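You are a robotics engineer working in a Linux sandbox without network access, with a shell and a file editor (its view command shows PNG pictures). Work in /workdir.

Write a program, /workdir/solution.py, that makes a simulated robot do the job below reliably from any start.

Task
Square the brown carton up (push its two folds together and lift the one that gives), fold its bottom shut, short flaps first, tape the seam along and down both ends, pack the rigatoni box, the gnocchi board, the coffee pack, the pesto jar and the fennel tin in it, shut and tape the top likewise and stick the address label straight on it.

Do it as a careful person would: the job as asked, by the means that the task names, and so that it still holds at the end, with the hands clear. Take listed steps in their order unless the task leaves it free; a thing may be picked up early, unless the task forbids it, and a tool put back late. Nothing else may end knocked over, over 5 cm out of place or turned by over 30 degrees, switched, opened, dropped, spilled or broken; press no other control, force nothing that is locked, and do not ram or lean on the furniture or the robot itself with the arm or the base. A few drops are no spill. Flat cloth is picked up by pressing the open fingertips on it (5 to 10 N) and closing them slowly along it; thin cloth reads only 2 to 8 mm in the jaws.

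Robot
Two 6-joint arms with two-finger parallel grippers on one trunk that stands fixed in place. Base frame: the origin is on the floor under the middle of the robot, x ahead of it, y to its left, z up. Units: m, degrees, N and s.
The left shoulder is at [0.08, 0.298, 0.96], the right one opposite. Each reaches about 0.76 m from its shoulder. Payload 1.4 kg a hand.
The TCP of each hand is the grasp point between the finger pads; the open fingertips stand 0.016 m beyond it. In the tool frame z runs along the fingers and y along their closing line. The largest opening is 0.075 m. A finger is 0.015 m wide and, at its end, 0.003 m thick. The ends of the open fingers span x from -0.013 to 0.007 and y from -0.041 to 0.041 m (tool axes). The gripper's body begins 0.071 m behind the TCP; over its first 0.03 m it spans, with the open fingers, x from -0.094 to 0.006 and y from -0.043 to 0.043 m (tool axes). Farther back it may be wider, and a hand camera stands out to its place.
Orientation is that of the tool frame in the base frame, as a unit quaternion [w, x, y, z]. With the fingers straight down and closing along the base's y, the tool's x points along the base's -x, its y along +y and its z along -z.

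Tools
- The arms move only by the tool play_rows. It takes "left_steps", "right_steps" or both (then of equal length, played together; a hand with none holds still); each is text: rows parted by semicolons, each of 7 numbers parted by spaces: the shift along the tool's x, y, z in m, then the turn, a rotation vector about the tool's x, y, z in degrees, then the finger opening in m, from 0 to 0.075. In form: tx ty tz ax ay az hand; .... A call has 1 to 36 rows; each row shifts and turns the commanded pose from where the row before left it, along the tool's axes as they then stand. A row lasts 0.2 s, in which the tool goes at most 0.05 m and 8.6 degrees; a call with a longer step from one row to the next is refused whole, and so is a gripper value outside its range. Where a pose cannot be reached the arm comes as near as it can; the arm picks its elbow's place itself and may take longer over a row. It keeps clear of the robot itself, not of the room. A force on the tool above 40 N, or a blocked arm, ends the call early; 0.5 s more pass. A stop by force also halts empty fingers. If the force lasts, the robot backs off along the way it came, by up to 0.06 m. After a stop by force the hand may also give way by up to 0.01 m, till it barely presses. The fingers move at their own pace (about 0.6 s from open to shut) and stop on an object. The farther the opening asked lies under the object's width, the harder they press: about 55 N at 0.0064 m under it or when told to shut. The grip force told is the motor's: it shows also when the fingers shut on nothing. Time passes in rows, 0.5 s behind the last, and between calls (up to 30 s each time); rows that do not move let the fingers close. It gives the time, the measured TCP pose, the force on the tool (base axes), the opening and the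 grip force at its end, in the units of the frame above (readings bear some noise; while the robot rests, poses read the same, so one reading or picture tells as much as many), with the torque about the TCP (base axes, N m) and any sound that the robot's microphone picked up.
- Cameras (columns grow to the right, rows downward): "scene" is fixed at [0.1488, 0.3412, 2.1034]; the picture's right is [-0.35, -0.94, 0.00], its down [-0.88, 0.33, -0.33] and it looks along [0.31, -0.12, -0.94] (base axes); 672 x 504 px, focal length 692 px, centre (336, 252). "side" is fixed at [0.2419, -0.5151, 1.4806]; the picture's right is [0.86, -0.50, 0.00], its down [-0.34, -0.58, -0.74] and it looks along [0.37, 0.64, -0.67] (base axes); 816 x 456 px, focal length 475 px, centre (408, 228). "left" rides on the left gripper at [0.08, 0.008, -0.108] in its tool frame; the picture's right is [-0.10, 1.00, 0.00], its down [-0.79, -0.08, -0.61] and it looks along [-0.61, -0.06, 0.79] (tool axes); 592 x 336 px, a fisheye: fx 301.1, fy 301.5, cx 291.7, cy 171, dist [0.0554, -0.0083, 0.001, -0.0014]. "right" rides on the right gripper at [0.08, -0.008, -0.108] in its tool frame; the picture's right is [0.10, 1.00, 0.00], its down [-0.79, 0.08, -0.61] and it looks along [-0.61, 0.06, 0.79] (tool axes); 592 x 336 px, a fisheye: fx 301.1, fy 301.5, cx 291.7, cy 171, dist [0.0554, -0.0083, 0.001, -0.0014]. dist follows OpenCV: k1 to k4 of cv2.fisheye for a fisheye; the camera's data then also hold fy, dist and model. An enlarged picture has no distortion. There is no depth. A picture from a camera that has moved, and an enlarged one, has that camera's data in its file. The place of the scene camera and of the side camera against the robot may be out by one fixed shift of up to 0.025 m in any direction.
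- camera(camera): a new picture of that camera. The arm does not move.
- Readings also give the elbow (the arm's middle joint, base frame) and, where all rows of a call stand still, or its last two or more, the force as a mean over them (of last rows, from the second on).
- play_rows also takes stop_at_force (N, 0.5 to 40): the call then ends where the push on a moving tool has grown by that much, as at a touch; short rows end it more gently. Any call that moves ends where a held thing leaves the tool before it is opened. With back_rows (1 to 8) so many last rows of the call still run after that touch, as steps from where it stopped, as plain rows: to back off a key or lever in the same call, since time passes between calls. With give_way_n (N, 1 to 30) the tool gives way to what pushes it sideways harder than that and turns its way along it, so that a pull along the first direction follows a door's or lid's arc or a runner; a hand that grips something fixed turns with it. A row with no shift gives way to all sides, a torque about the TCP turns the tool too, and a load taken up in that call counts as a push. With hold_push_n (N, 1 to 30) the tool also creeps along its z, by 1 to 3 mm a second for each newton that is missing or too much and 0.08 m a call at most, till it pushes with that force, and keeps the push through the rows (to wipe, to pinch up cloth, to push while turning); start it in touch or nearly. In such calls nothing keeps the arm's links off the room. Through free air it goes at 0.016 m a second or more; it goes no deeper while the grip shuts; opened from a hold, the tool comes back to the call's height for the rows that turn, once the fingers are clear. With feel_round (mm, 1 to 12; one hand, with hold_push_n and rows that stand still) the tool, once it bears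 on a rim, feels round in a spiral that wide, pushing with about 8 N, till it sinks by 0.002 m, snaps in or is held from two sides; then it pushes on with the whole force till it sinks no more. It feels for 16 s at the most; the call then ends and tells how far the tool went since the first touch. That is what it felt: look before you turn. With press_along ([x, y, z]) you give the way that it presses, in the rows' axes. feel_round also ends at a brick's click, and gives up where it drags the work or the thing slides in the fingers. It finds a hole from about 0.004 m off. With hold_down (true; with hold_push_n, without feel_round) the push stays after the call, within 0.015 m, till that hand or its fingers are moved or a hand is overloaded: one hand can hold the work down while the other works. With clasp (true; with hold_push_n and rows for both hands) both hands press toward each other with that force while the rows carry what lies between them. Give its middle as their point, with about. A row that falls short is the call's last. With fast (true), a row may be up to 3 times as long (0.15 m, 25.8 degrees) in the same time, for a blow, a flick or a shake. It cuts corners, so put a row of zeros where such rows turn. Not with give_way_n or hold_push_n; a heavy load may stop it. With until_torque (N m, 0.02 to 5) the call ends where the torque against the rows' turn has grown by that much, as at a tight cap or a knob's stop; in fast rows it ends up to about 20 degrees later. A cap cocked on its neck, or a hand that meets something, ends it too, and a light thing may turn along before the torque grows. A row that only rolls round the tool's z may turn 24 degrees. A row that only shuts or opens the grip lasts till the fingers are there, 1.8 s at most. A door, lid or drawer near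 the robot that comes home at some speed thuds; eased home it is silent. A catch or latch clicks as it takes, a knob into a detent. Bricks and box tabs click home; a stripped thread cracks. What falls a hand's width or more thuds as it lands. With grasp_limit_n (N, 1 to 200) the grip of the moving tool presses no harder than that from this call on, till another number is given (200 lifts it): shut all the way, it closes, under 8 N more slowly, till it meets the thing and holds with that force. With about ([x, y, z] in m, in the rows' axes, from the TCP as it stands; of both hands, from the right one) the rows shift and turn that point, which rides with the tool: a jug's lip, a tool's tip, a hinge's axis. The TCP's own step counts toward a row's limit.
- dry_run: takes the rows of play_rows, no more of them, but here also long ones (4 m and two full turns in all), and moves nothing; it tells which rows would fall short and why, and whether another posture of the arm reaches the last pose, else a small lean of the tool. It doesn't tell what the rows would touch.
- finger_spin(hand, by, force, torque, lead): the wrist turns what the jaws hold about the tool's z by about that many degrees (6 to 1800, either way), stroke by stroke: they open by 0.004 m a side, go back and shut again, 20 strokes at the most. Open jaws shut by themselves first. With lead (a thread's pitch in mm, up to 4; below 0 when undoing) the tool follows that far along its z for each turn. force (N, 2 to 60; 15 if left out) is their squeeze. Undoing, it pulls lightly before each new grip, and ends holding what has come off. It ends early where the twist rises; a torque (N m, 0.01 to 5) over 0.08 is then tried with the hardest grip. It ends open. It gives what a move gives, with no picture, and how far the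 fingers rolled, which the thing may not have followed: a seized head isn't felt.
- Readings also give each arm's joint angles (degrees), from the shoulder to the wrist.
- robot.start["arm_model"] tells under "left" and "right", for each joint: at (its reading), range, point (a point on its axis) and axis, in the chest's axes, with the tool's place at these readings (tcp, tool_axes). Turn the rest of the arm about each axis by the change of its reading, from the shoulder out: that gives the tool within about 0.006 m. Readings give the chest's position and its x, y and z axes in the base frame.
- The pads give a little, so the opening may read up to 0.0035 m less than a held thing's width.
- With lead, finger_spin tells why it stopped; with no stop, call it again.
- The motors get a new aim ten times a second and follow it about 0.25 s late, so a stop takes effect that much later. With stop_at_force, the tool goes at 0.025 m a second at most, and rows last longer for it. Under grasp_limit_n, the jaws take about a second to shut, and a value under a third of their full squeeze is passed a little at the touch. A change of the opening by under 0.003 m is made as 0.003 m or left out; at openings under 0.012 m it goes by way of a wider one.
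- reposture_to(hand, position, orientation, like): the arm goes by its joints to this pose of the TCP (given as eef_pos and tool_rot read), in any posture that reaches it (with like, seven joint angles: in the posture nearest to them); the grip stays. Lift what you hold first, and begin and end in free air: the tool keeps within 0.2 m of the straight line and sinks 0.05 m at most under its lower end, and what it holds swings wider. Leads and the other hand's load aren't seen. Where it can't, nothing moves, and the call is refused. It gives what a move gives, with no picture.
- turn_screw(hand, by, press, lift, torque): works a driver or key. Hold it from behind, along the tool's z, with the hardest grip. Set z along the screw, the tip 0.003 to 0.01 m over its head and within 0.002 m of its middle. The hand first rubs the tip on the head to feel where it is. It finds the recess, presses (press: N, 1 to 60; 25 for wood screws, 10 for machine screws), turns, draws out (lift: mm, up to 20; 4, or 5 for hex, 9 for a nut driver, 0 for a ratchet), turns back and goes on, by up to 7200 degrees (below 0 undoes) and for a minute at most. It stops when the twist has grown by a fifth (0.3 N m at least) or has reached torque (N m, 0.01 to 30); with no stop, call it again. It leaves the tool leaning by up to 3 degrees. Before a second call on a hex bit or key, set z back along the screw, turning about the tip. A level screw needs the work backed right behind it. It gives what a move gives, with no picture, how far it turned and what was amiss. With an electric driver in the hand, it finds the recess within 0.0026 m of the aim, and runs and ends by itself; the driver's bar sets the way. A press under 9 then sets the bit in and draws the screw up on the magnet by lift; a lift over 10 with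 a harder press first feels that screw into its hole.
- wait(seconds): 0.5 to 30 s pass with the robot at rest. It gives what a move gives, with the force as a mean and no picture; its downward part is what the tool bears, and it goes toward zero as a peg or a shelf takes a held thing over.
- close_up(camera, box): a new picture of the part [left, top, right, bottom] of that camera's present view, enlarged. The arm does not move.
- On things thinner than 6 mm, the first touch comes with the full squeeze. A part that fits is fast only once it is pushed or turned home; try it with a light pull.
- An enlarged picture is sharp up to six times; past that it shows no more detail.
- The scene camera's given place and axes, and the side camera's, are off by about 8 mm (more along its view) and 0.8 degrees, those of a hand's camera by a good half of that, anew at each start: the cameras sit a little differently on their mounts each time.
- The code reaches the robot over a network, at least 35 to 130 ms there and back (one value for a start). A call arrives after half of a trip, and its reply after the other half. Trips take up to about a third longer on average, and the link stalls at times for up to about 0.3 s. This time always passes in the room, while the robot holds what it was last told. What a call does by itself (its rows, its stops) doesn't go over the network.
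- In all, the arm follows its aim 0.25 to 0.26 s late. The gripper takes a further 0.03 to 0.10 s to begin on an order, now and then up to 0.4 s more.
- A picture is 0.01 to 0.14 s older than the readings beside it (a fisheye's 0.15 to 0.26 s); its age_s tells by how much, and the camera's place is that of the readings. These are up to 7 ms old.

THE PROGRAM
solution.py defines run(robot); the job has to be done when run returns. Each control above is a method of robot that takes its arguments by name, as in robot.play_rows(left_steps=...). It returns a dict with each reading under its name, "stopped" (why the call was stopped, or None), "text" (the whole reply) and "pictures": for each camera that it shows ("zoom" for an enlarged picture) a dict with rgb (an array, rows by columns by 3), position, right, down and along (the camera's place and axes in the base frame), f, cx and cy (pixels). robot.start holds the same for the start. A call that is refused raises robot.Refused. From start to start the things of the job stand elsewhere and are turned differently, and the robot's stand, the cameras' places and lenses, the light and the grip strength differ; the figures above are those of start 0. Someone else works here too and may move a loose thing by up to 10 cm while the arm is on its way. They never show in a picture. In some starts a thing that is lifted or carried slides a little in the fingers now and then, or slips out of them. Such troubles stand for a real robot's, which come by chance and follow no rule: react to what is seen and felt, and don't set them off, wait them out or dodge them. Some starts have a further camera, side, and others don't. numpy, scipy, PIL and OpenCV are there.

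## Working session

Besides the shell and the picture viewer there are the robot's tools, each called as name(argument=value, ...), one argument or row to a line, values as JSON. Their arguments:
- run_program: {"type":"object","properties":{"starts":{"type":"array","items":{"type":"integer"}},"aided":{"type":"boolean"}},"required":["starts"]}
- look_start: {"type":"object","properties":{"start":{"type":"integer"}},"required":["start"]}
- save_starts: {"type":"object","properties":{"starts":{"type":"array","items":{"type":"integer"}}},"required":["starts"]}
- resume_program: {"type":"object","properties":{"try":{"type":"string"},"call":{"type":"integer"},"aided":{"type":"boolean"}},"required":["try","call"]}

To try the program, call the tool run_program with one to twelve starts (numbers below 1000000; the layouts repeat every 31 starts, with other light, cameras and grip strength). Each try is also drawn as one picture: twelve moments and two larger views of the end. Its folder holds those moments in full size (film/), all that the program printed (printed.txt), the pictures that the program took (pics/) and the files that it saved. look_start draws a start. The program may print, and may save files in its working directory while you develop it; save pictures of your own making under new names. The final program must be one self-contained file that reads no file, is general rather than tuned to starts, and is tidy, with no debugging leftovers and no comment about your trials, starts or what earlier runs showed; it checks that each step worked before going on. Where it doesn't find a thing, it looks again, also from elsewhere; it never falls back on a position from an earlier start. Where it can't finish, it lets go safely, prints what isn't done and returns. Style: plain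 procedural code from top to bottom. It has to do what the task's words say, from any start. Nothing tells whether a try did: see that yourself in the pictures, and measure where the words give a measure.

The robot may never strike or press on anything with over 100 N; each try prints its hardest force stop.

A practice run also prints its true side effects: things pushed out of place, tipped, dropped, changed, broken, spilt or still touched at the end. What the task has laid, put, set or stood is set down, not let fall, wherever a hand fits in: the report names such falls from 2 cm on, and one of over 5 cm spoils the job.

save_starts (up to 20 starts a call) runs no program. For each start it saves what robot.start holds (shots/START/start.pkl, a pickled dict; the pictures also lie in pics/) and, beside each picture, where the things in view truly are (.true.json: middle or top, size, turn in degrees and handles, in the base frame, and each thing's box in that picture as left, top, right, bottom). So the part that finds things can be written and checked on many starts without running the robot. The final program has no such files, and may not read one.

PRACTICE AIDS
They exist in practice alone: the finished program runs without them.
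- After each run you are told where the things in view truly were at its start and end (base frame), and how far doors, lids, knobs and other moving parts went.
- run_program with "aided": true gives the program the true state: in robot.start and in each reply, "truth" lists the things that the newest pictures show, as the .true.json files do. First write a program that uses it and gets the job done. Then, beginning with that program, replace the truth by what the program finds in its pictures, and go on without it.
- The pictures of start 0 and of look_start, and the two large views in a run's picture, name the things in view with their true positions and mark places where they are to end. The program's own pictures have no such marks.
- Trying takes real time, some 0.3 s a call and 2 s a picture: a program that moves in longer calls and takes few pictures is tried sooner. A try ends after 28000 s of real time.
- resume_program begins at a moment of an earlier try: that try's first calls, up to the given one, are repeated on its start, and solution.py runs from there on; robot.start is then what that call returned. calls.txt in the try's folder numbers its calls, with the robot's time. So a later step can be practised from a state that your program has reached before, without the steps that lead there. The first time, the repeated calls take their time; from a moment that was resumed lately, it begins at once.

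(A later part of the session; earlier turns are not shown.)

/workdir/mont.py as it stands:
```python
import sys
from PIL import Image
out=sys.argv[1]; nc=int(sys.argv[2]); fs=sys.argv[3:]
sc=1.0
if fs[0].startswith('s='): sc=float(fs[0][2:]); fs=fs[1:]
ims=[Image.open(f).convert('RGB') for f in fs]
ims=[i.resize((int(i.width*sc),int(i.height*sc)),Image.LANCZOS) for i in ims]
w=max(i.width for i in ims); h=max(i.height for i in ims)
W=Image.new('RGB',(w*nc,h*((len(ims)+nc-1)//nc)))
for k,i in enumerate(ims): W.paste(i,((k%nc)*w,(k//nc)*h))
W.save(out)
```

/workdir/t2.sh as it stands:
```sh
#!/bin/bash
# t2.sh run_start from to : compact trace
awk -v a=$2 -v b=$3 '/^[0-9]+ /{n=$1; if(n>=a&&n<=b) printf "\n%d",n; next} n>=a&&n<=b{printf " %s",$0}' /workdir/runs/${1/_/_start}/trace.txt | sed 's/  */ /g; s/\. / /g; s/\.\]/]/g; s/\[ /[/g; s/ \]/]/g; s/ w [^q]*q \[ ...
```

View /workdir/v/m.png

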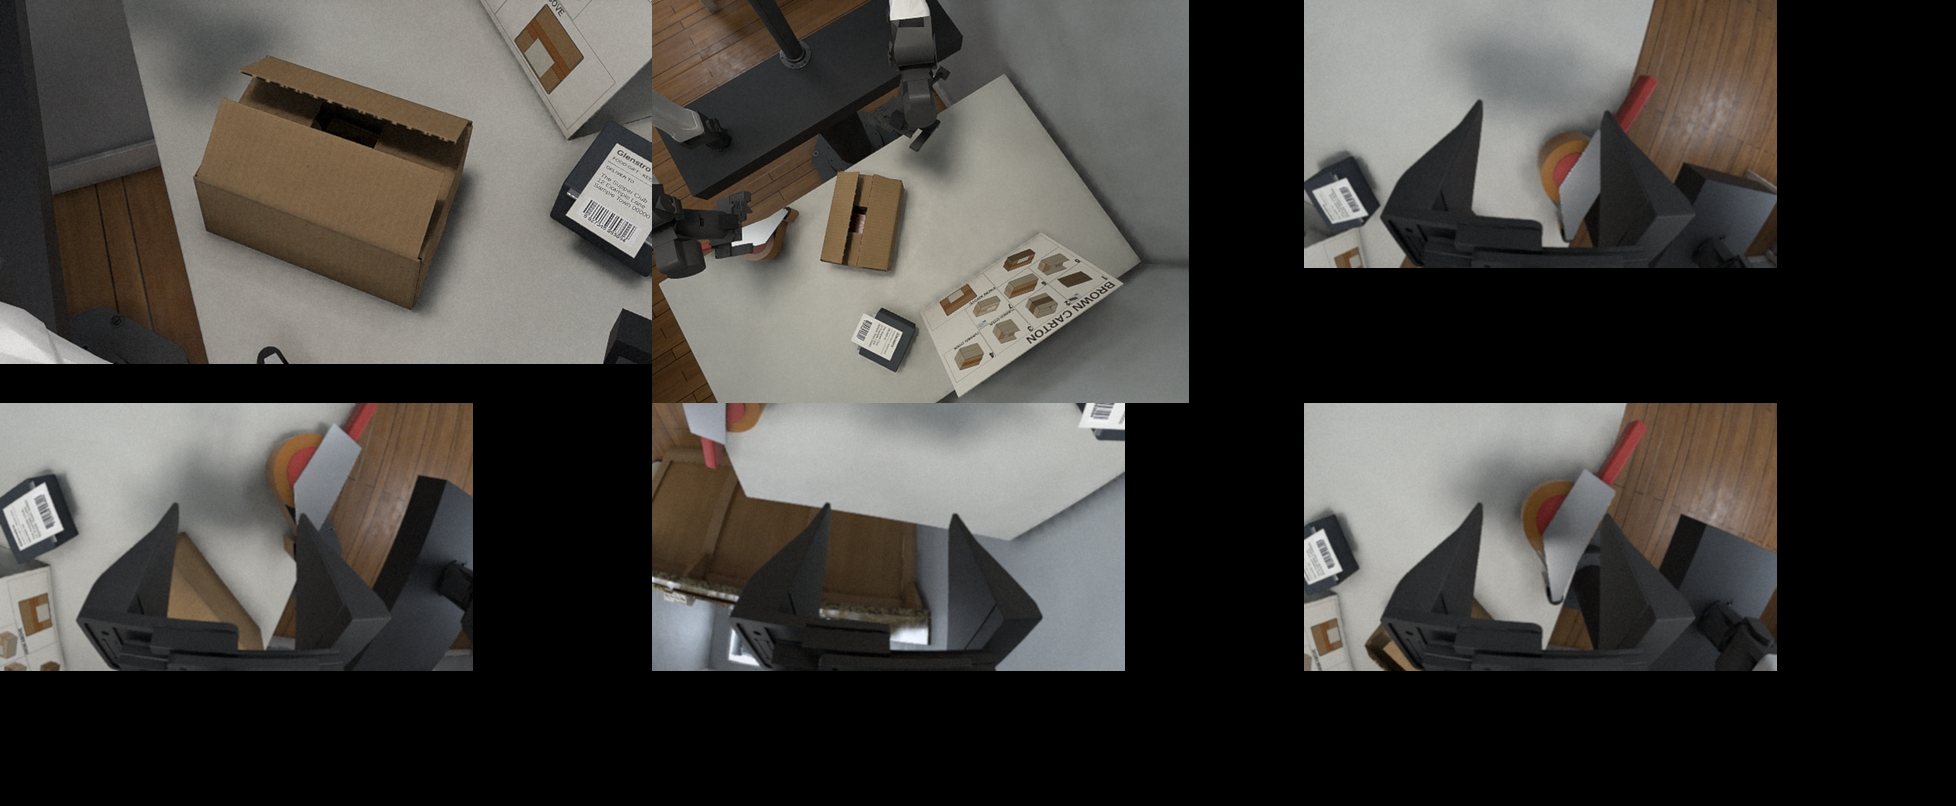

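```bash
cd /workdir && ./t2.sh 071_86 505 546 110; ls runs/071_start86/p5*png runs/071_start86/p6[0-4]*png; python3 mont.py v/m.png 3 s=0.8 $(ls runs/071_start86/p[56]*_half.png runs/071_start86/p[56]*_down.png runs/071_start86/p[12]*_half.png  runs/071_start86/p[12]*_down.png)
```

```text
505 r [.485 -.401 1.005] e [-3 -3 0] ff [0 0 0] F [-1 1 -8]
506 l [.383 -.025 .954] e [0 -1 -2] ff [0 0 0] F [-3 5 -2]
507 l [.383 -.025 .914] e [1 -2 0] ff [0 0 0] F [0 0 2]
508 l [.383 -.025 .857] e [-4 1 -7] ff [0 0 -20] F [-4 5 22]
509 r [.56 -.185 .898] e [-13 -1 -2] ff [0 0 0] F [10 -1 -1]
510 r [.56 -.185 .806] e [-5 5 15] ff [0 0 0] F [-5 -2 5]
511 l [.383 -.025 .857] e [-2 0 -5] ff [4 -4 -20] F [-8 8 22] r [.545 -.172 .806] e [-2 10 15] ff [-7 7 0] F [
512 r [.539 -.167 .814] e [3 4 7] ff [-7 7 -3] F [14 -6 -2]
513 r [.539 -.166 .827] e [-1 1 -1] ff [-8 6 -3] F [7 -5 -7]
514 r [.537 -.165 .84] e [-2 -1 -1] ff [-8 6 -3] F [7 -6 -7]
515 r [.54 -.167 .878] e [-11 3 2] ff [-1 1 0] F [1 0 -6]
516 r [.522 -.151 .878] e [-5 -2 2] ff [2 2 -2] F [7 0 0]
517 l [.383 -.025 .857] e [-4 1 -6] ff [0 0 -20] F [-3 4 22] r [.522 -.151 .868] e [-3 3 8] ff [-1 1 -8] F [-3
518 r [.516 -.146 .868] e [3 3 8] ff [1 3 -11] F [5 -2 9]
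519 r [.501 -.133 .876] e [4 -1 1] ff [1 3 -11] F [6 0 6]
520 r [.484 -.117 .868] e [-1 -2 -1] ff [0 3 -11] F [5 -1 5]
521 r [.467 -.101 .867] e [-2 -1 0] ff [1 3 -11] F [4 -1 6]  ['heard: snap']
522 r [.45 -.086 .867] e [1 -3 0] ff [1 3 -11] F [4 -1 6]
523 r [.433 -.071 .867] e [3 -5 0] ff [1 3 -11] F [5 -1 6]
525 l [.487 .147 .934] e [2 -2 -3] ff [0 0 0] F [-7 -1 0]
526 r [.414 -.054 .867] e [-4 -1 0] ff [1 3 -11] F [2 -1 4]
527 r [.397 -.038 .867] e [-8 3 -1] ff [1 3 -11] F [3 2 5]
528 r [.381 -.024 .866] e [-7 2 -2] ff [2 2 -11] F [0 -4 1]
529 r [.367 -.012 .864] e [-5 0 -2] ff [3 1 -11] F [1 -3 4]
530 r [.361 -.006 .862] e [-4 -3 -1] ff [3 1 -11] F [1 -5 3]
531 r [.358 -.003 .862] e [-2 -5 0] ff [3 1 -11] F [2 -4 1]
532 r [.354 0 .862] e [-3 -3 0] ff [3 1 -11] F [1 -3 3]
533 l [.487 -.033 .866] e [1 -5 6] ff [0 0 0] F [0 0 4]
534 l [.487 -.033 .858] e [18 4 -7] ff [0 0 -22] F [-1 6 23]
535 r [.36 -.005 .869] e [-10 4 -6] ff [-1 1 0] F [0 2 -5]
536 r [.339 .014 .841] e [-8 -2 -2] ff [0 0 -1] F [0 1 -2]
537 l [.487 -.033 .858] e [-7 28 -52] ff [-3 2 -22] F [0 1 1] r [.345 .009 .837] e [7 -41 17] ff [5 -5 -1] F [
538 r [.369 -.013 .828] e [13 -23 31] ff [7 -3 -2] F [-8 8 4]
539 r [.378 -.021 .814] e [18 -2 41] ff [6 -4 -3] F [-10 7 10]
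540 r [.378 -.021 .8] e [23 2 51] ff [6 -4 -3] F [-10 9 13]
542 r [.388 -.03 .798] e [30 40 61] ff [3 -3 0] F [-7 10 11]
543 r [.387 -.029 .796] e [34 48 64] ff [1 -1 0] F [-4 6 9]
544 r [.384 -.026 .794] e [7 46 32] ff [0 0 0] F [-3 4 3]
545 r [.379 -.022 .792] e [10 44 36] ff [0 0 0] F [-5 3 3]
546 r [.364 -.008 .784] e [26 30 42] ff [0 0 0] F [-2 1 7]
runs/071_start86/p523_half.png
runs/071_start86/p540_down.png
runs/071_start86/p617_half.png
runs/071_start86/p636_down.png
```

View /workdir/v/m.png

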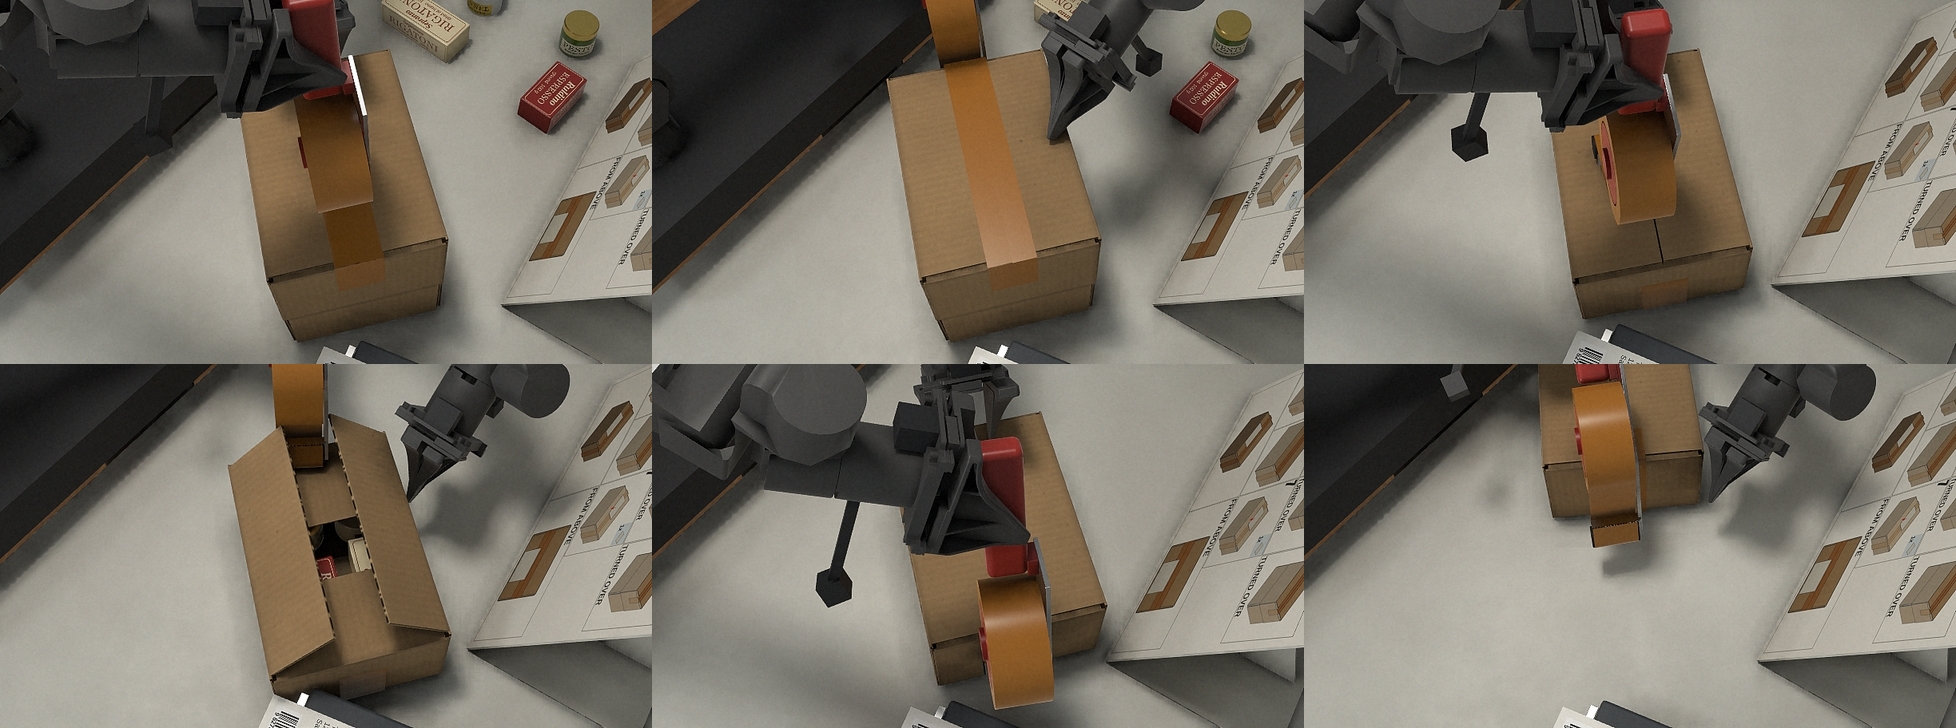

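```bash
cd /workdir; ls; wc -l kin.py mot.py see.py plan.py job.py pack.py; sed -n 660,975p job.py
```

```text
a1.py
a2.py
a3.py
ana.py
bak1
bak2
bak3
bak4
bak5
bak6
bak7
bak8
box89.txt
build.py
cal.pkl
cal.py
cal2.pkl
cal2.py
cal3.py
cal4.py
col.py
dev.py
dry.py
dry2.py
e1.py
e10.py
e11.py
e12.py
e13.py
e14.py
e15.py
e16.py
e17.py
e18.py
e19.py
e2.py
e20.py
e21.py
e22.py
e23.py
e24.py
e25.py
e3.py
e4.py
e5.py
e6.py
e7.py
e8.py
e8b.py
e8c.py
e9.py
ed.py
f1.py
f2.py
f3.py
f4.py
f5.py
g1.py
g1d.py
g2.py
g3.py
g4.py
gen.py
job.py
job_old.py
job_v2.py
job_v3.py
kin.py
l2.sh
lay.py
lg.sh
log.txt
mont.py
mot.py
pack.py
parts.txt
pics
plan.py
rs.sh
runs
see.py
sh.sh
shots
slot.py
solution.py
start0
t.py
t1.py
t2.sh
tab.py
tcal.pkl
tcal.py
tidy.py
tp.py
tr.sh
tsnd.py
util.py
v
vcol.py
vgood.py
vhov.py
vlat.py
vloc.py
vsur.py
vtape.py
x.py
   100 kin.py
   216 mot.py
   413 see.py
   172 plan.py
   968 job.py
   363 pack.py
  2232 total
    """Folds the upper flaps in, the short ones first. The long ones spring back part of the way."""
    spot, far = free_spot(standing((0.42, -0.04 - 0.02 * bool(S.packed)), 0, lower=box.lower), folding, (0, -10, 10)), 0
    for tries in range(4):
        box = bring_carton(box, spot._replace(upper=box.upper))
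        if far <= 18 and (tries or S.packed):
            _, box, (_, *leans) = locate(box._replace(upper=(5, 5, 5, 5)))
            if tries or max(leans[:2]) > 2.5:
                tried(spread_long_flaps, box)
                box = locate(box).box
        if far > 18 or tried(fold_short_flaps, box) and tried(lean_far_flap, box):
            tried(fold_long_flaps, box)
        _, box, (_, near, far, *_) = locate(*(box._replace(upper=upper) for upper in (SPRUNG, (5, 40, 88, 88), (5, 5, 25, 25))))
        if min(near, far) > 35:
            return box._replace(upper=SPRUNG)
    raise Unfinished("the flaps do not stay folded")


GUN_GRASP, GUN_PIVOT, DROOP = tool(180, -20), HANDLE + vec(0.14, 0.015, 0.003), 0.004 * Z
OTHER_GUN_GRASPS = [tool(180, tilt, roll) for tilt, roll in ((0, 0), (0, 180), (22, 0), (-25, 180), (12, 180))]
END, TOP = HALF_LONG + ROLLER, ROLLER + 0.0016


def at_handle(gun, yaw, hand_yaw, up=0.0, grip=None, pivot=HUB, shift=ZERO):
    """The right hand at the handle of the gun, as it lies when turned to that yaw about the pivot."""
    pivot_place = vec(*gun.p[:2], TABLE + 0.029 + up) + rz(gun.yaw) @ (pivot - HUB)
    return Way(pivot_place + rz(yaw) @ (HANDLE - pivot + shift), rz(hand_yaw) @ S.gun_grasp, grip)


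def yaw_in_reach(gun, pivot=HUB):
    """The nearest yaw of the gun at which the wrist can take its handle and the hand keeps clear of the robot's stand."""
    for yaw in gun.yaw + np.arange(60):
        clear = yaw > gun.yaw + 35 or leeway("right", at_handle(gun, gun.yaw, yaw - 3, 0.03, 0.07), [STAND]) > 0.023
        if clear and solve_arm("right", *at_handle(gun, yaw, yaw, pivot=pivot)[:2])[0][5] - S.errors["right"][5] < 113:
            break
    return yaw


def reaches_gun(gun, grasps):
    """Chooses the first of the grasps that is within reach."""
    for grasp in grasps:
        S.gun_grasp = grasp
        held = yaw_in_reach(gun)
        if min(to_spare("right", at_handle(gun, yaw, held)) for yaw in (gun.yaw, held)) > -5:
            return True
    return False


def on_hub(hub, up=0.0, newtons=0.0):
    return tip(hub + (0.008 + up) * Z, tool(bearing(hub - vec(0.06, -0.3, 0)), 35), 0, -newtons * Z)


def drag_gun():
    """Drags a gun that has fallen too far off to its own place, with the shut fingertips on its hub."""
    start, end = S.gun.p, S.gun_home.p + (rz(S.gun_home.yaw) - rz(S.gun.yaw)) @ (HANDLE - HUB) / 2
    travel({"right": on_hub(start, 0.12)})
    play({"right": [on_hub(start, 0.02)]})
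    play({"right": [on_hub(start), on_hub(start, 0, 12), on_hub(end, 0, 12), on_hub(end)]}, step=0.012)
    peek('dragged', c=end)
    play({"right": [on_hub(end, 0.15)]})


def fetch_gun(anyhow=False):
    """Swings the handle round to where the wrist can take it, grips it and lifts the gun. With anyhow, any grasp will do."""
    gun = S.gun if anyhow else find_gun(True)
    if np.linalg.norm(gun.p - S.gun.p) > 0.03 and not S.gun_taken:
        S.gun_home = gun
    S.gun, S.gun_grasp = gun, GUN_GRASP
    if anyhow and not reaches_gun(gun, [GUN_GRASP] + OTHER_GUN_GRASPS):
        return drag_gun()
    yaw, held = gun.yaw, yaw_in_reach(gun)
    travel({"right": at_handle(gun, yaw, held - 3, 0.14, 0.07)}, rest=1)
    seen = hub_of(find_handle(snap("right"), gun.p))
    log('handle %.2f' % seen.score, ((seen.p - gun.p) @ rz(yaw) * 1000)[:2].round(0), wrap(seen.yaw - yaw), held - yaw)
    if S.gun_grasp is GUN_GRASP and (seen.score < 0.9 or np.linalg.norm(seen.p - gun.p) > 0.014):
        doubt(gun.p, "tape gun")
    S.gun_taken = True
    creep = 0.00065 * np.clip(held - yaw - 17, -17, 17) * X
    play({"right": [at_handle(gun, yaw, held - 3, up, shift=creep) for up in (0.05, 0)]}, rest=1)
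    play({"right": [at_handle(gun, turned, held, 0, grip, shift=creep)
                    for turned, grip in (((yaw + held) / 2, 0.05), (held, 0.035), (held, 0))]}, step=0.008, rest=4, grasp_limit_n=200)
    if not 0.018 < width("right") < 0.027:
        raise Stopped("the gun's handle is not in the jaws")
    S.point["right"] = S.roller = -S.gun_grasp.T @ (HANDLE + DROOP)
    S.sources["right"] = S.cmd["right"]
    S.load["right"] = (4.8, S.point["right"] + S.gun_grasp.T @ GUN_MASS)
    play({"right": [at_handle(gun, held, held, 0.05, shift=creep)]}, step=0.012)
    play({"right": [at_handle(gun, held, held, 0.24)]})


def lay_gun_down():
    """Sets the gun down at its own place and pushes its handle back round with the loose jaws."""
    def way(yaw, up=0.0, grip=None, aside=0.0):
        return at_handle(S.gun_home, yaw, held, up, grip, GUN_PIVOT, aside * Y)

    yaw, held = S.gun_home.yaw, yaw_in_reach(S.gun_home, GUN_PIVOT)
    slack = ramp(held - yaw, [0, 8], [0, 0.018])
    play({"right": swing_path("right", way(held, 0.24)) + [way(held, 0.04)]}, step=0.02, swing=5)
    play({"right": [way(held)]}, step=0.008, rest=1)
    unload("right")
    S.gun = S.gun_home
    play({"right": [way(held, 0, 0.03), way((yaw + held) / 2, 0, 0.04), way(yaw, 0, 0.05, slack), way(yaw, 0, 0.07)]}, step=0.008, rest=1)
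    play({"right": [way(yaw, 0.05), way(yaw, 0.22)]})


def return_gun():
    """Puts the gun back till it is seen to lie where it lay."""
    with suppress(Unfinished):
        for tries in range(5):
            if "right" in S.sources:
                tried(lay_gun_down)
            go_to_rest()
            S.gun = find_gun(False)
            log('back', ((S.gun.p - S.gun_home.p) * 1000)[:2].round(0), wrap(S.gun.yaw - S.gun_home.yaw))
            if np.linalg.norm(S.gun.p - S.gun_home.p) < 0.035 and abs(wrap(S.gun.yaw - S.gun_home.yaw)) < 22:
                S.gun_taken = False
                return
            if tries < 4:
                tried(fetch_gun, True)
    print("Not done: the tape gun does not lie as it lay.")


def gun_way(box, along, up, slope, forward=0.0, down=0.0):
    """The roller's middle over the seam, with the handle raised by slope from the way that the tape is laid."""
    nose = box.F @ vec(0, -cos(slope), -sin(slope))
    axle = -box.F @ X
    R = np.column_stack([nose, np.cross(axle, nose), axle]) @ GUN_GRASP
    return Way(on(box, 0, along, up) - R @ S.roller, R, None, box.F @ vec(0, forward, -down))


def across_seam(box, up, grip, newtons=0.0, backing=0.0):
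    return tip(on(box, 0, 0.085, up), box.F @ tool(-90, 40), grip, box.F @ vec(0, -backing, -newtons))


def beside_seam(box, up, newtons=0.0, forward=0.0):
    return tip(on(box, 0.064, 0, up), tool(-95, 65), 0, box.F @ vec(0, forward, -newtons))


def roller_along(box):
    return ((contact("right") - box.c) @ box.F)[1]


def hold_flaps(box):
    travel({"left": across_seam(box, 0.1, 0.07)})
    if box.upper == SHUT:
        play({"left": [across_seam(box, 0.025, 0.045)]})
        play({"left": [across_seam(box, 0.003, 0.045, newtons) for newtons in (0, 18)]}, step=0.004, rest=2)
    else:
        play({"left": [across_seam(box, 0.06, 0.07)]})
        play({"left": [across_seam(box, 0.04, 0.07), across_seam(box, 0.02, 0.06, 10), across_seam(box, 0.003, 0.045, 20)]}, step=0.01, rest=2)


def taping(box):
    return [{"left": across_seam(box, 0.003, 0.045)}, {"left": beside_seam(box, 0.004)}] + [
        {"right": gun_way(box, *at)} for at in ((-0.155, 0.02, 95), (-0.155, -0.062, 103), (0.14, 0.012, 42), (0.14, -0.055, 42))]


def press_firmer():
    S.firmer = min(S.firmer + 2.5, 5)


def roll_on_wall(box):
    """Rolls up the right wall to just under its rim. If no tape is heard to unroll, the gun may have slid in the jaws: tries to either side."""
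    low = -0.048 if S.packed else -0.056
    for aside in (0.012, 0.012, -0.036, 0):
        S.heard, newtons = "", 10 + S.firmer
        play({"right": [gun_way(box, -END - 0.02, low, 103)]}, step=0.015)
        play({"right": [gun_way(box, -END, low, 103, push) for push in (0, newtons)],
              "left": [S.cmd["left"], across_seam(box, 0.003, 0.045, 20, newtons - 4)]}, step=0.008, rest=1)
        S.into = box.F @ Y
        for up in np.linspace(low + 0.008, -0.014, 3):
            if not -0.015 < roller_along(box) + END < 0.035:
                raise Stopped("the roller does not meet the wall")
            guide("right", [gun_way(box, roller_along(box), up, 103, newtons)], step=0.008)
        log('edge %.0f' % (1000 * (roller_along(box) + END)), *['MUTE'] * ("rip" not in S.heard))
        if "rip" in S.heard:
            return
        play({"right": [gun_way(box, -END + off, -0.014, 103) for off in (0, -0.02)], "left": [across_seam(box, 0.003, 0.045, 20)]}, step=0.012)
        S.point["right"] = S.roller = S.roller - aside * GUN_GRASP.T @ Z
    press_firmer()
    raise Stopped("the tape does not take on the wall")


def roll_along(box, places):
    """Rolls along the seam; the places are how far along and at what slope."""
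    guide("right", [gun_way(box, along, TOP, slope, 0, 11 + 0.6 * S.firmer) for along, slope in places], step=0.012, swing=5)


def roll_up(box):
    """Rolls the tape up the right wall and over its rim, and notes how high the roller truly is. Gives how far the carton slid."""
    play({"right": swing_path("right", gun_way(box, -END - 0.02, TOP + 0.03, 90))}, step=0.03, swing=6)
    roll_on_wall(box)
    peek('wall')
    slid = np.clip(roller_along(box) + END - 0.008, -0.01, 0.02)
    climb = ((-0.004, 101, 5), (0.004, 99, 3), (0.012, 98, 2), (0.024, 96, 1))
    play({"right": [gun_way(box, slid + 0.004 - END, *at) for at in climb]}, step=0.006)
    log('up', ((contact("right") - on(box, 0, slid - END, 0)) @ box.F * 1000).round(0))
    along = slid + 0.028 - END
    guide("right", [gun_way(box, along, 0.024, 96)], step=0.008)
    log('on', ((contact("right") - on(box, 0, slid - END, 0)) @ box.F * 1000).round(0))
    play({"right": [gun_way(box, along, TOP, 98, 1, 8)], "left": [across_seam(box, 0.003, 0.045, 20)]}, step=0.008)
    roll_along(box, [(along + by, 98) for by in (0.008, 0.028)])
    sunk = np.clip(on(box, 0, 0, TOP)[2] - contact("right")[2], -0.014, 0.014)
    log('sunk %.0f' % (1000 * sunk))
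    S.point["right"] = S.roller = S.roller - sunk * GUN_GRASP.T @ X
    return slid


def roll_to_rim(box):
    """Rolls on with the handle sinking, and nearer to the left rim if no tape is heard to unroll on the last stretch."""
    roll_along(box, ((0.04, 85), (0.063, 70), (0.085, 55)))
    S.heard = ""
    roll_along(box, ((0.103, 44), (0.111, 42)))
    for along in (0.116, 0.121):
        if "rip" not in S.heard:
            log('further', along)
            roll_along(box, [(along, 42)])


def roll_down(box):
    """Takes the roller over the left rim and rolls the tape down that wall."""
    play({"right": [gun_way(box, 0.113, TOP + 0.001, 42, 1)]}, step=0.006)
    for off in (0.008, 0.016, 0.024):
        play({"right": [gun_way(box, END + off, TOP - 0.002, 42, 1), gun_way(box, END + off, -0.013, 42, 0, 1)]}, step=0.006, rest=1)
        log('over', ((contact("right") - on(box, 0, END, 0)) @ box.F * 1000).round(0))
        if contact("right")[2] < box.c[2] - 0.004:
            break
    peek('over')
    newtons = 7 + 0.5 * S.firmer
    play({"left": [beside_seam(box, 0.004, 22, newtons / 2)],
          "right": [gun_way(box, END - 0.006, -0.015, 42, 0, 1), gun_way(box, END, -0.017, 42, -newtons, 1)]}, step=0.007, rest=1)
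    log('far wall', ((contact("right") - on(box, 0, END, 0)) @ box.F * 1000).round(0))
    S.into = -box.F @ Y
    guide("right", [gun_way(box, roller_along(box), up, 42, -newtons) for up in (-0.026, -0.04, -0.054)], step=0.008)
    peek('down')


def lay_tape(box):
    """Rolls the tape up the right wall, along the seam and down the left wall, and cuts it."""
    hold_flaps(box)
    box = box._replace(c=on(box, 0, roll_up(box), 0))
    roll_along(box, [(along, 98) for along in (-0.054, -0.031, -0.008, 0.015)])
    peek('half')
    play({"left": [across_seam(box, 0.003, 0.045), across_seam(box, 0.04, 0.045), drawn_back(across_seam(box, 0.05, 0), 0.06),
                   beside_seam(box, 0.08)._replace(p=beside_seam(box, 0.08).p + 0.18 * Y)]}, step=0.025)
    roll_to_rim(box)
    log('end', ((contact("right") - on(box, 0, 0.111, TOP)) @ box.F * 1000).round(0))
    peek('top')
    play({"left": [beside_seam(box, 0.04), beside_seam(box, 0.012)]})
    play({"left": [beside_seam(box, 0.004), beside_seam(box, 0.004, 22)]}, step=0.01)
    roll_down(box)
    cut_tape(box)


def cut_tape(box):
    """Tips the gun till its blade is heard to go through the tape, and takes both hands off the carton."""
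    S.heard, wall = "", roller_along(box)
    for off, up, slope, push in ((0.002, -0.056, 52, 4), (0.004, -0.058, 58, 2), (0.008, -0.06, 64, 0), (0.014, -0.062, 70, 0),
                                 (0.035, -0.07, 70, 0), (0.06, -0.075, 70, 0)):
        play({"right": [gun_way(box, wall + off, up, slope, -push)]}, step=0.006, swing=4, rest=1)
        if "snap" in S.heard:
            break
    else:
        raise Stopped("the tape is not cut")
    log('cut', slope, '%.0f' % (1000 * (wall - END)))
    play({"right": [gun_way(box, wall + max(off, 0.04), up + 0.01, 42), gun_way(box, wall + 0.05, 0.05, 50)]}, step=0.015)
    play({"left": [beside_seam(box, 0.004), beside_seam(box, 0.05), raised(drawn_back(beside_seam(box, 0.05), 0.15), 0.05)]})
    play({"right": [gun_way(box, 0.05, 0.1, 70)]})


def is_taped(box):
    """Whether tape is seen all along the seam and well down both ends."""
    watch(box)
    scene, *hands = carton_pictures(box)
    top = tape_marks(scene, box, [(along, CARD) for along in np.linspace(-0.11, 0.11, 12)])
    ends = [tape_marks(pic, box, [(s * (HALF_LONG + 0.002), -down) for down in (0.012, 0.02, 0.028, 0.036)])
            for pic, s in zip(hands, SIDE.values())]
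    log('marks', *[(100 * m).round().astype(int) for m in (np.sort(top)[:3], *ends)])
    return np.sort(top)[1] > 0.032 and np.min(ends) > 0.05


def tape_seam(box, next_spot):
    """Tapes the upper seam, puts the gun back, brings the carton to where it is needed next and looks at the tape."""
    strips = 0
    for _ in range(7):
        box = bring_carton(box, free_spot(standing((0.42, -0.12), 50, box.upper, box.lower), lambda at: taping(at) + holding(at), (0, 4)))
        need(not S.gun_taken or reaches_gun(S.gun, [GUN_GRASP]), "the tape gun has fallen out of reach")
        mark('turn%d' % bool(S.packed))
        laid = tried(fetch_gun) and tried(lay_tape, box)
        if S.gun_taken:
            return_gun()
        box = locate(box._replace(upper=SHUT), box._replace(upper=SPRUNG)).box
        if box.upper == SHUT:
            box, strips = bring_carton(box, next_spot()), strips + laid
            if is_taped(box):
                return box
            if strips == 3:
                print("Not sure: the tape holds, but it is not seen all along the seam and down both ends.")
                return box
        if laid:
            press_firmer()
    raise Unfinished("the tape does not hold the flaps")


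def tape_bottom(box):
    return tape_seam(box, tipping_spot)


def tape_top(box):
    return tape_seam(box, labelling_spot)
```

```bash
cd /workdir; sed -n 1,260p job.py
```

```text
OTHER = {"left": "right", "right": "left"}
INNER_FINGER = TIP + 0.039 * Y
WHOLE_TABLE = (0.48, 0.12), (0.29, 0.43)


def need(result, what):
    if not result:
        raise Unfinished(what)
    return result


def doubt(place, name):
    """Breaks a move off for a new look, unless such a look has just shown the thing at this same place."""
    if np.linalg.norm(place - S.doubted) > 0.005:
        S.doubted = place
        raise Stopped("the %s is not where it was seen" % name)


def both(pairs):
    return {h: [pair[h] for pair in pairs] for h in SIDE}


def put_back(hand):
    """Sets what the hand holds down where it was taken."""
    source, here = S.sources[hand], Way(*pose(hand), 0)
    if np.linalg.norm((source.p - here.p)[:2]) > 0.03:
        high = 1.0 if hand == "right" else 0.85
        play({hand: [raised(here, max(0.08, high - here.p[2]))]}, step=0.015)
        play({hand: swing_path(hand, raised(source, high - source.p[2]))}, step=0.02, swing=5)
    play({hand: [raised(source, 0.02)]}, step=0.02)
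    play({hand: [source]}, step=0.008, rest=1)


def back_off():
    """Puts back what the hands hold, opens them and draws them back and up."""
    call("wait", seconds=1)
    for hand in SIDE:
        with suppress(Stopped):
            if hand in S.sources and width(hand) > 0.015:
                put_back(hand)
        unload(hand)
        way = Way(*pose(hand), max(S.cmd[hand].grip, min(0.075, width(hand) + 0.015)))
        with suppress(Stopped):
            if np.linalg.norm(way.p - arm_points(hand, REST)[4]) > 0.1:
                play({hand: [S.cmd[hand]._replace(grip=way.grip)]}, rest=2)
                paths = [[drawn_back(way, 0.6 * by), raised(drawn_back(way, by), max(0.02, 0.96 - way.p[2]))] for by in (0.07, 0.03, 0)]
                for path in sorted(paths, key=lambda path: strain([{hand: way} for way in path]) // 8):
                    with suppress(Stopped):
                        play({hand: path}, step=0.015)
                        break


def unload(hand):
    S.point[hand], S.load[hand] = TIP, (0.0, ZERO)
    S.sources.pop(hand, None)


def tried(action, *args):
    """Runs an action; if a move of it is stopped, the hands back off."""
    try:
        action(*args)
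        return True
    except Stopped as why:
        print("Stopped:", why)
        back_off()
        return False


def study_postures(hand, box, count=10):
    """Varied postures of one arm from which its camera sees most of the flat carton's outline."""
    random, s, middle = np.random.default_rng(4), SIDE[hand], middle_of(box)
    corners = middle + footprint((0.28, 0.41), heading(box.F))
    rim = np.array([np.linspace(a, b, 10) for a, b in zip(corners, np.roll(corners, 1, 0))])
    lens, R0, postures = S.robot.start["pictures"][hand], S.first[hand][1], []
    for _ in range(20000):
        p = middle + vec(random.uniform(-0.15, 0.1), s * random.uniform(-0.05, 0.28), random.uniform(0.15, 0.3))
        R = (rz(bearing(p - vec(0.06, 0.3 * s, 0))) @ ry(-random.uniform(-15, 45)) @ rx(random.uniform(-45, 45))
             @ DOWN @ rz(random.uniform(-100, 100)))
        q, spare = solve_arm(hand, p, R)
        eye = p + R @ CAMERA
        if spare < 6 or not 0.26 < p[0] < 0.56 or eye[2] < 0.93 or eye[0] < 0.2 or max(p[1], eye[1]) > 0.34:
            continue
        u, v = (project(shifted(lens, eye, R @ R0.T), rim) - (lens["cx"], 0)).T
        seen = (np.abs(u) < 285) & (v > 5) & ((v < 140) | (v < 280) & ((np.abs(u) > v - 60) | (np.abs(u) < 60)))
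        if (seen.sum(0) >= 3).sum() >= 3 and seen.sum() >= 22:
            postures.append(q)
        if len(postures) == count:
            break
    order = [REST]
    while postures:
        order.append(postures.pop(np.argmin([np.abs(q - order[-1]).max() for q in postures])))
    return order[1:]


def study_carton():
    """Finds the flat carton and learns from many views of it how far the arms and cameras are from their readings."""
    play({h: joint_path(h, REST) for h in SIDE}, step=0.04, rest=1)
    for _ in range(3):
        S.overview = snap("scene")
        box = find_flat_carton(S.overview)
        if not box:
            continue
        pics, high = [snap("scene", middle_of(box))], vec(0, -10, -15, 0, 0, 0)
        for hand in SIDE:
            postures = need(study_postures(hand, box), "the flat carton is out of the hands' sight")
            play({hand: joint_path(hand, (REST + postures[0]) / 2 + high)}, step=0.045, swing=8)
            for q in postures:
                play({hand: joint_path(hand, q)}, step=0.045, swing=8, rest=2)
                pics.append(snap(hand))
            play({hand: joint_path(hand, (REST + q) / 2 + high, REST)}, step=0.045, swing=8)
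        box, support = calibrate(pics, box)
        S.cmd = {h: Way(*true_pose(h, *S.sent[h], S.errors[h]), 0.075) for h in SIDE}
        again = fit_carton([snap("scene", middle_of(box))], box)
        if min(support.values()) > 0.45 and again.support > 0.4 and np.linalg.norm(again.box.c - box.c) < 0.004:
            return box
    raise Unfinished("the flat carton was not found")


def hub_of(handle):
    return handle._replace(p=handle.p + rz(handle.yaw) @ vec(0.128, 0.024, 0))


def find_gun(close):
    """Finds the tape gun's hub and yaw; with close, or where the scene camera doesn't show it, by the right hand's camera."""
    near = S.gun or Find(vec(S.edge + 0.25, -0.45, TABLE + 0.05), 10, 0)
    pic = snap("scene")
    for shift in ((0, 0), (0, 0), (-0.03, -0.08), (-0.03, 0.08), (0.08, 0), (-0.08, 0), None):
        hub = find_hub(pic, near.p, 0.2)
        handle = find_handle(pic, hub.p)
        whole = handle.score > 1.1 and np.linalg.norm(hub_of(handle).p - hub.p) < 0.025
        log('gun %.2f %.2f %.0f' % (hub.score, handle.score, 1000 * np.linalg.norm(hub_of(handle).p - hub.p)))
        if hub.score > 0.8:
            near = Find(hub.p, handle.yaw if whole else near.yaw, 0)
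        if hub.score > 0.8 and whole and not close:
            return hub_of(handle)
        if shift:
            target = near.p + rz(near.yaw) @ vec(-0.07, -0.012, 0) + vec(shift[0], shift[1] - 0.02, 0)
            pic, close = look_at("right", target, 0.32, (-80, 100), S.around), False
    raise Unfinished("the tape gun was not found")


def on_table(P):
    """Where goods may lie: within the left arm's reach."""
    return np.hypot(P[..., 0] - 0.06, P[..., 1] - 0.3) < 0.77


def widen_bounds():
    """Where goods lie there is table, so the wall beside them and the leaflet behind them are farther off."""
    for name, at in S.goods.items():
        far = (at.p + footprint(S.shapes[name].size, at.yaw)).max(0)[:2] + 0.035
        S.bounds = np.maximum(S.bounds, far * (at.p[1] < 0.25, 1))


def last_seen(name):
    return [at.p for other, at in S.goods.items() if other == name]


def note_good(name, found, shape):
    S.goods[name], S.shapes[name] = found, shape
    log(versus(name, found, 1), 'toppled' * (shape is not GOODS[name])) if versus(name, found, 1) else None
    widen_bounds()


def table_picture():
    """A picture from the scene camera in which the arms are blacked out."""
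    pic = snap("scene")
    for hand in SIDE:
        points, radii = arm_balls(hand, Way(*pose(hand), width(hand)))
        upper_arm = np.linspace(points[-1], vec(0.07, 0.3 * SIDE[hand], 0.96), 6)
        for point, radius in zip([*points, *upper_arm], [*radii, *[0.04] * 6]):
            size = (radius + 0.012) * pic["f"] / np.linalg.norm(point - pic["position"])
            cv2.circle(pic["rgb"], project(pic, point).astype(int).tolist(), int(size), (0, 0, 0), -1)
    return pic


def free_places(name, gap, blocks=()):
    """A test for places on the table that are so far from all else."""
    return lambda P: on_table(P) & (gaps(P, [*S.around, *loose_blocks(name), *blocks]) > gap) & (P[..., 0] > S.edge + gap - 0.02)


def spot_good(pic, name):
    """Notes where the picture shows one of the goods on the table, by its colour and outline."""
    for near, half in [(p, 0.12) for p in last_seen(name)] + [WHOLE_TABLE]:
        found = find_good(pic, GOODS[name], near, half, allowed=free_places(name, 0.005))
        if found.score > 1.3:
            note_good(name, found, GOODS[name])
            return True
    return False


def faint_match(pic, name, handled, near, half):
    """The best place and shape for one whose colour may be lost in glare. One that was handled may have toppled."""
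    shapes = [GOODS[name], GOODS[name]._replace(colour=unlike_table)] + ([TOPPLED[name]] if handled and name in TOPPLED else [])
    finds = [find_good(pic, shape, near, half, allowed=free_places(name, 0.02, room_blocks()[2:] if k else ())) for k, shape in enumerate(shapes)]
    best = np.argmax([found.score for found in finds])
    return finds[best], shapes[best] if best == 2 else GOODS[name]


def seek_good(pic, name, handled):
    """Looks for one that the picture doesn't show well: with the left hand's camera, and past the arm's new place."""
    if not handled and any(faint_match(pic, name, handled, p, 0.008)[0].score > 0.9 for p in last_seen(name)):
        return True
    hint = faint_match(pic, name, handled, *WHOLE_TABLE)[0]
    log('seek', name[:3], '%.2f' % hint.score)
    for target in last_seen(name) + [hint.p] * (hint.score > 0.75) + [vec(x, y, TABLE) for x, y in ((0.36, 0.27), (0.53, 0.33), (0.53, 0.1))]:
        for _ in range(2):
            close, far = look_at("left", target, 0.36, (-60, -30, 0), S.around), table_picture()
            if spot_good(close, name) or spot_good(far, name):
                return True
            found, shape = faint_match(close, name, handled, target, 0.16)
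            aimed, target = np.linalg.norm((found.p - target)[:2]) < 0.05, found.p
            backing = max(faint_match(view, name, handled, target, 0.01)[0].score for view in (pic, far))
            log('faint %.2f %.2f' % (found.score, backing), aimed)
            if aimed and (found.score > 1.25 or min(found.score, backing) > 0.95):
                note_good(name, found, shape)
                return True
            if aimed or found.score < 0.7:
                break
    return False


def survey_goods(box):
    """Notes where the goods lie round the flat carton."""
    go_to_rest()
    pic, S.around = table_picture(), [block(middle_of(box), heading(box.F), 0.28, 0.41, 0.8)]
    for name in [name for name in reversed(GOODS) if not spot_good(pic, name)]:
        seek_good(pic, name, False)
    go_to_rest()


def survey(box):
    """Notes where the table ends and where the other things lie."""
    pic = snap("scene")
    S.edge = min(near_table_edge(pic), middle_of(box)[0] - 0.09)
    S.bounds[0] = max(S.edge + 0.38, middle_of(box)[0] + 0.15)
    found = find_label(pic, (0.65, -0.3), (0.22, 0.22), LABEL_LEVEL)
    S.label = found if found.score > 1.2 else None
    survey_goods(box)
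    S.gun = S.gun_home = find_gun(False)
    S.gun_grasp, S.roller = GUN_GRASP, -GUN_GRASP.T @ HANDLE


def at_left_fold(base, angle, newtons, off=0.0, up=0.0):
    """The shut left fingers on the table against the lower fold. The base is the middle of the wall that lies there."""
    down = min(newtons, ramp(angle, [10, 30, 45], [8, 2, 0]))
    return tip(on(base, 0, 0.127 + off, up + ramp(angle, [35, 60], [0.001, 0.006])),
               base.F @ rx(-ramp(angle, [65, 95], [17, 32])) @ DOWN, 0, base.F @ vec(0, -newtons, -down))


def toward_left_fold(base, angle):
    return base.F @ unit(vec(0, 0.24 + 0.17 * cos(angle), -0.17 * sin(angle)))


def at_right_fold(base, gap, angle, newtons, lift=0.005, off=0.0, down=0.0):
    """One right fingertip in the crease of the fold that rises. While that lies flat, the other one reaches the table."""
    R = base.F @ ry(-min(12, angle / 5)) @ rx(25) @ DOWN
    fold = on(base, 0, -0.121 - 0.173 * cos(angle) - off, (gap + 0.006) * sin(25) + 0.173 * (sin(angle) - sin(2)) + lift)
    return tip(fold - (gap / 2 + 0.003) * R @ Y, R, gap, newtons * toward_left_fold(base, angle) - down * Z)
```

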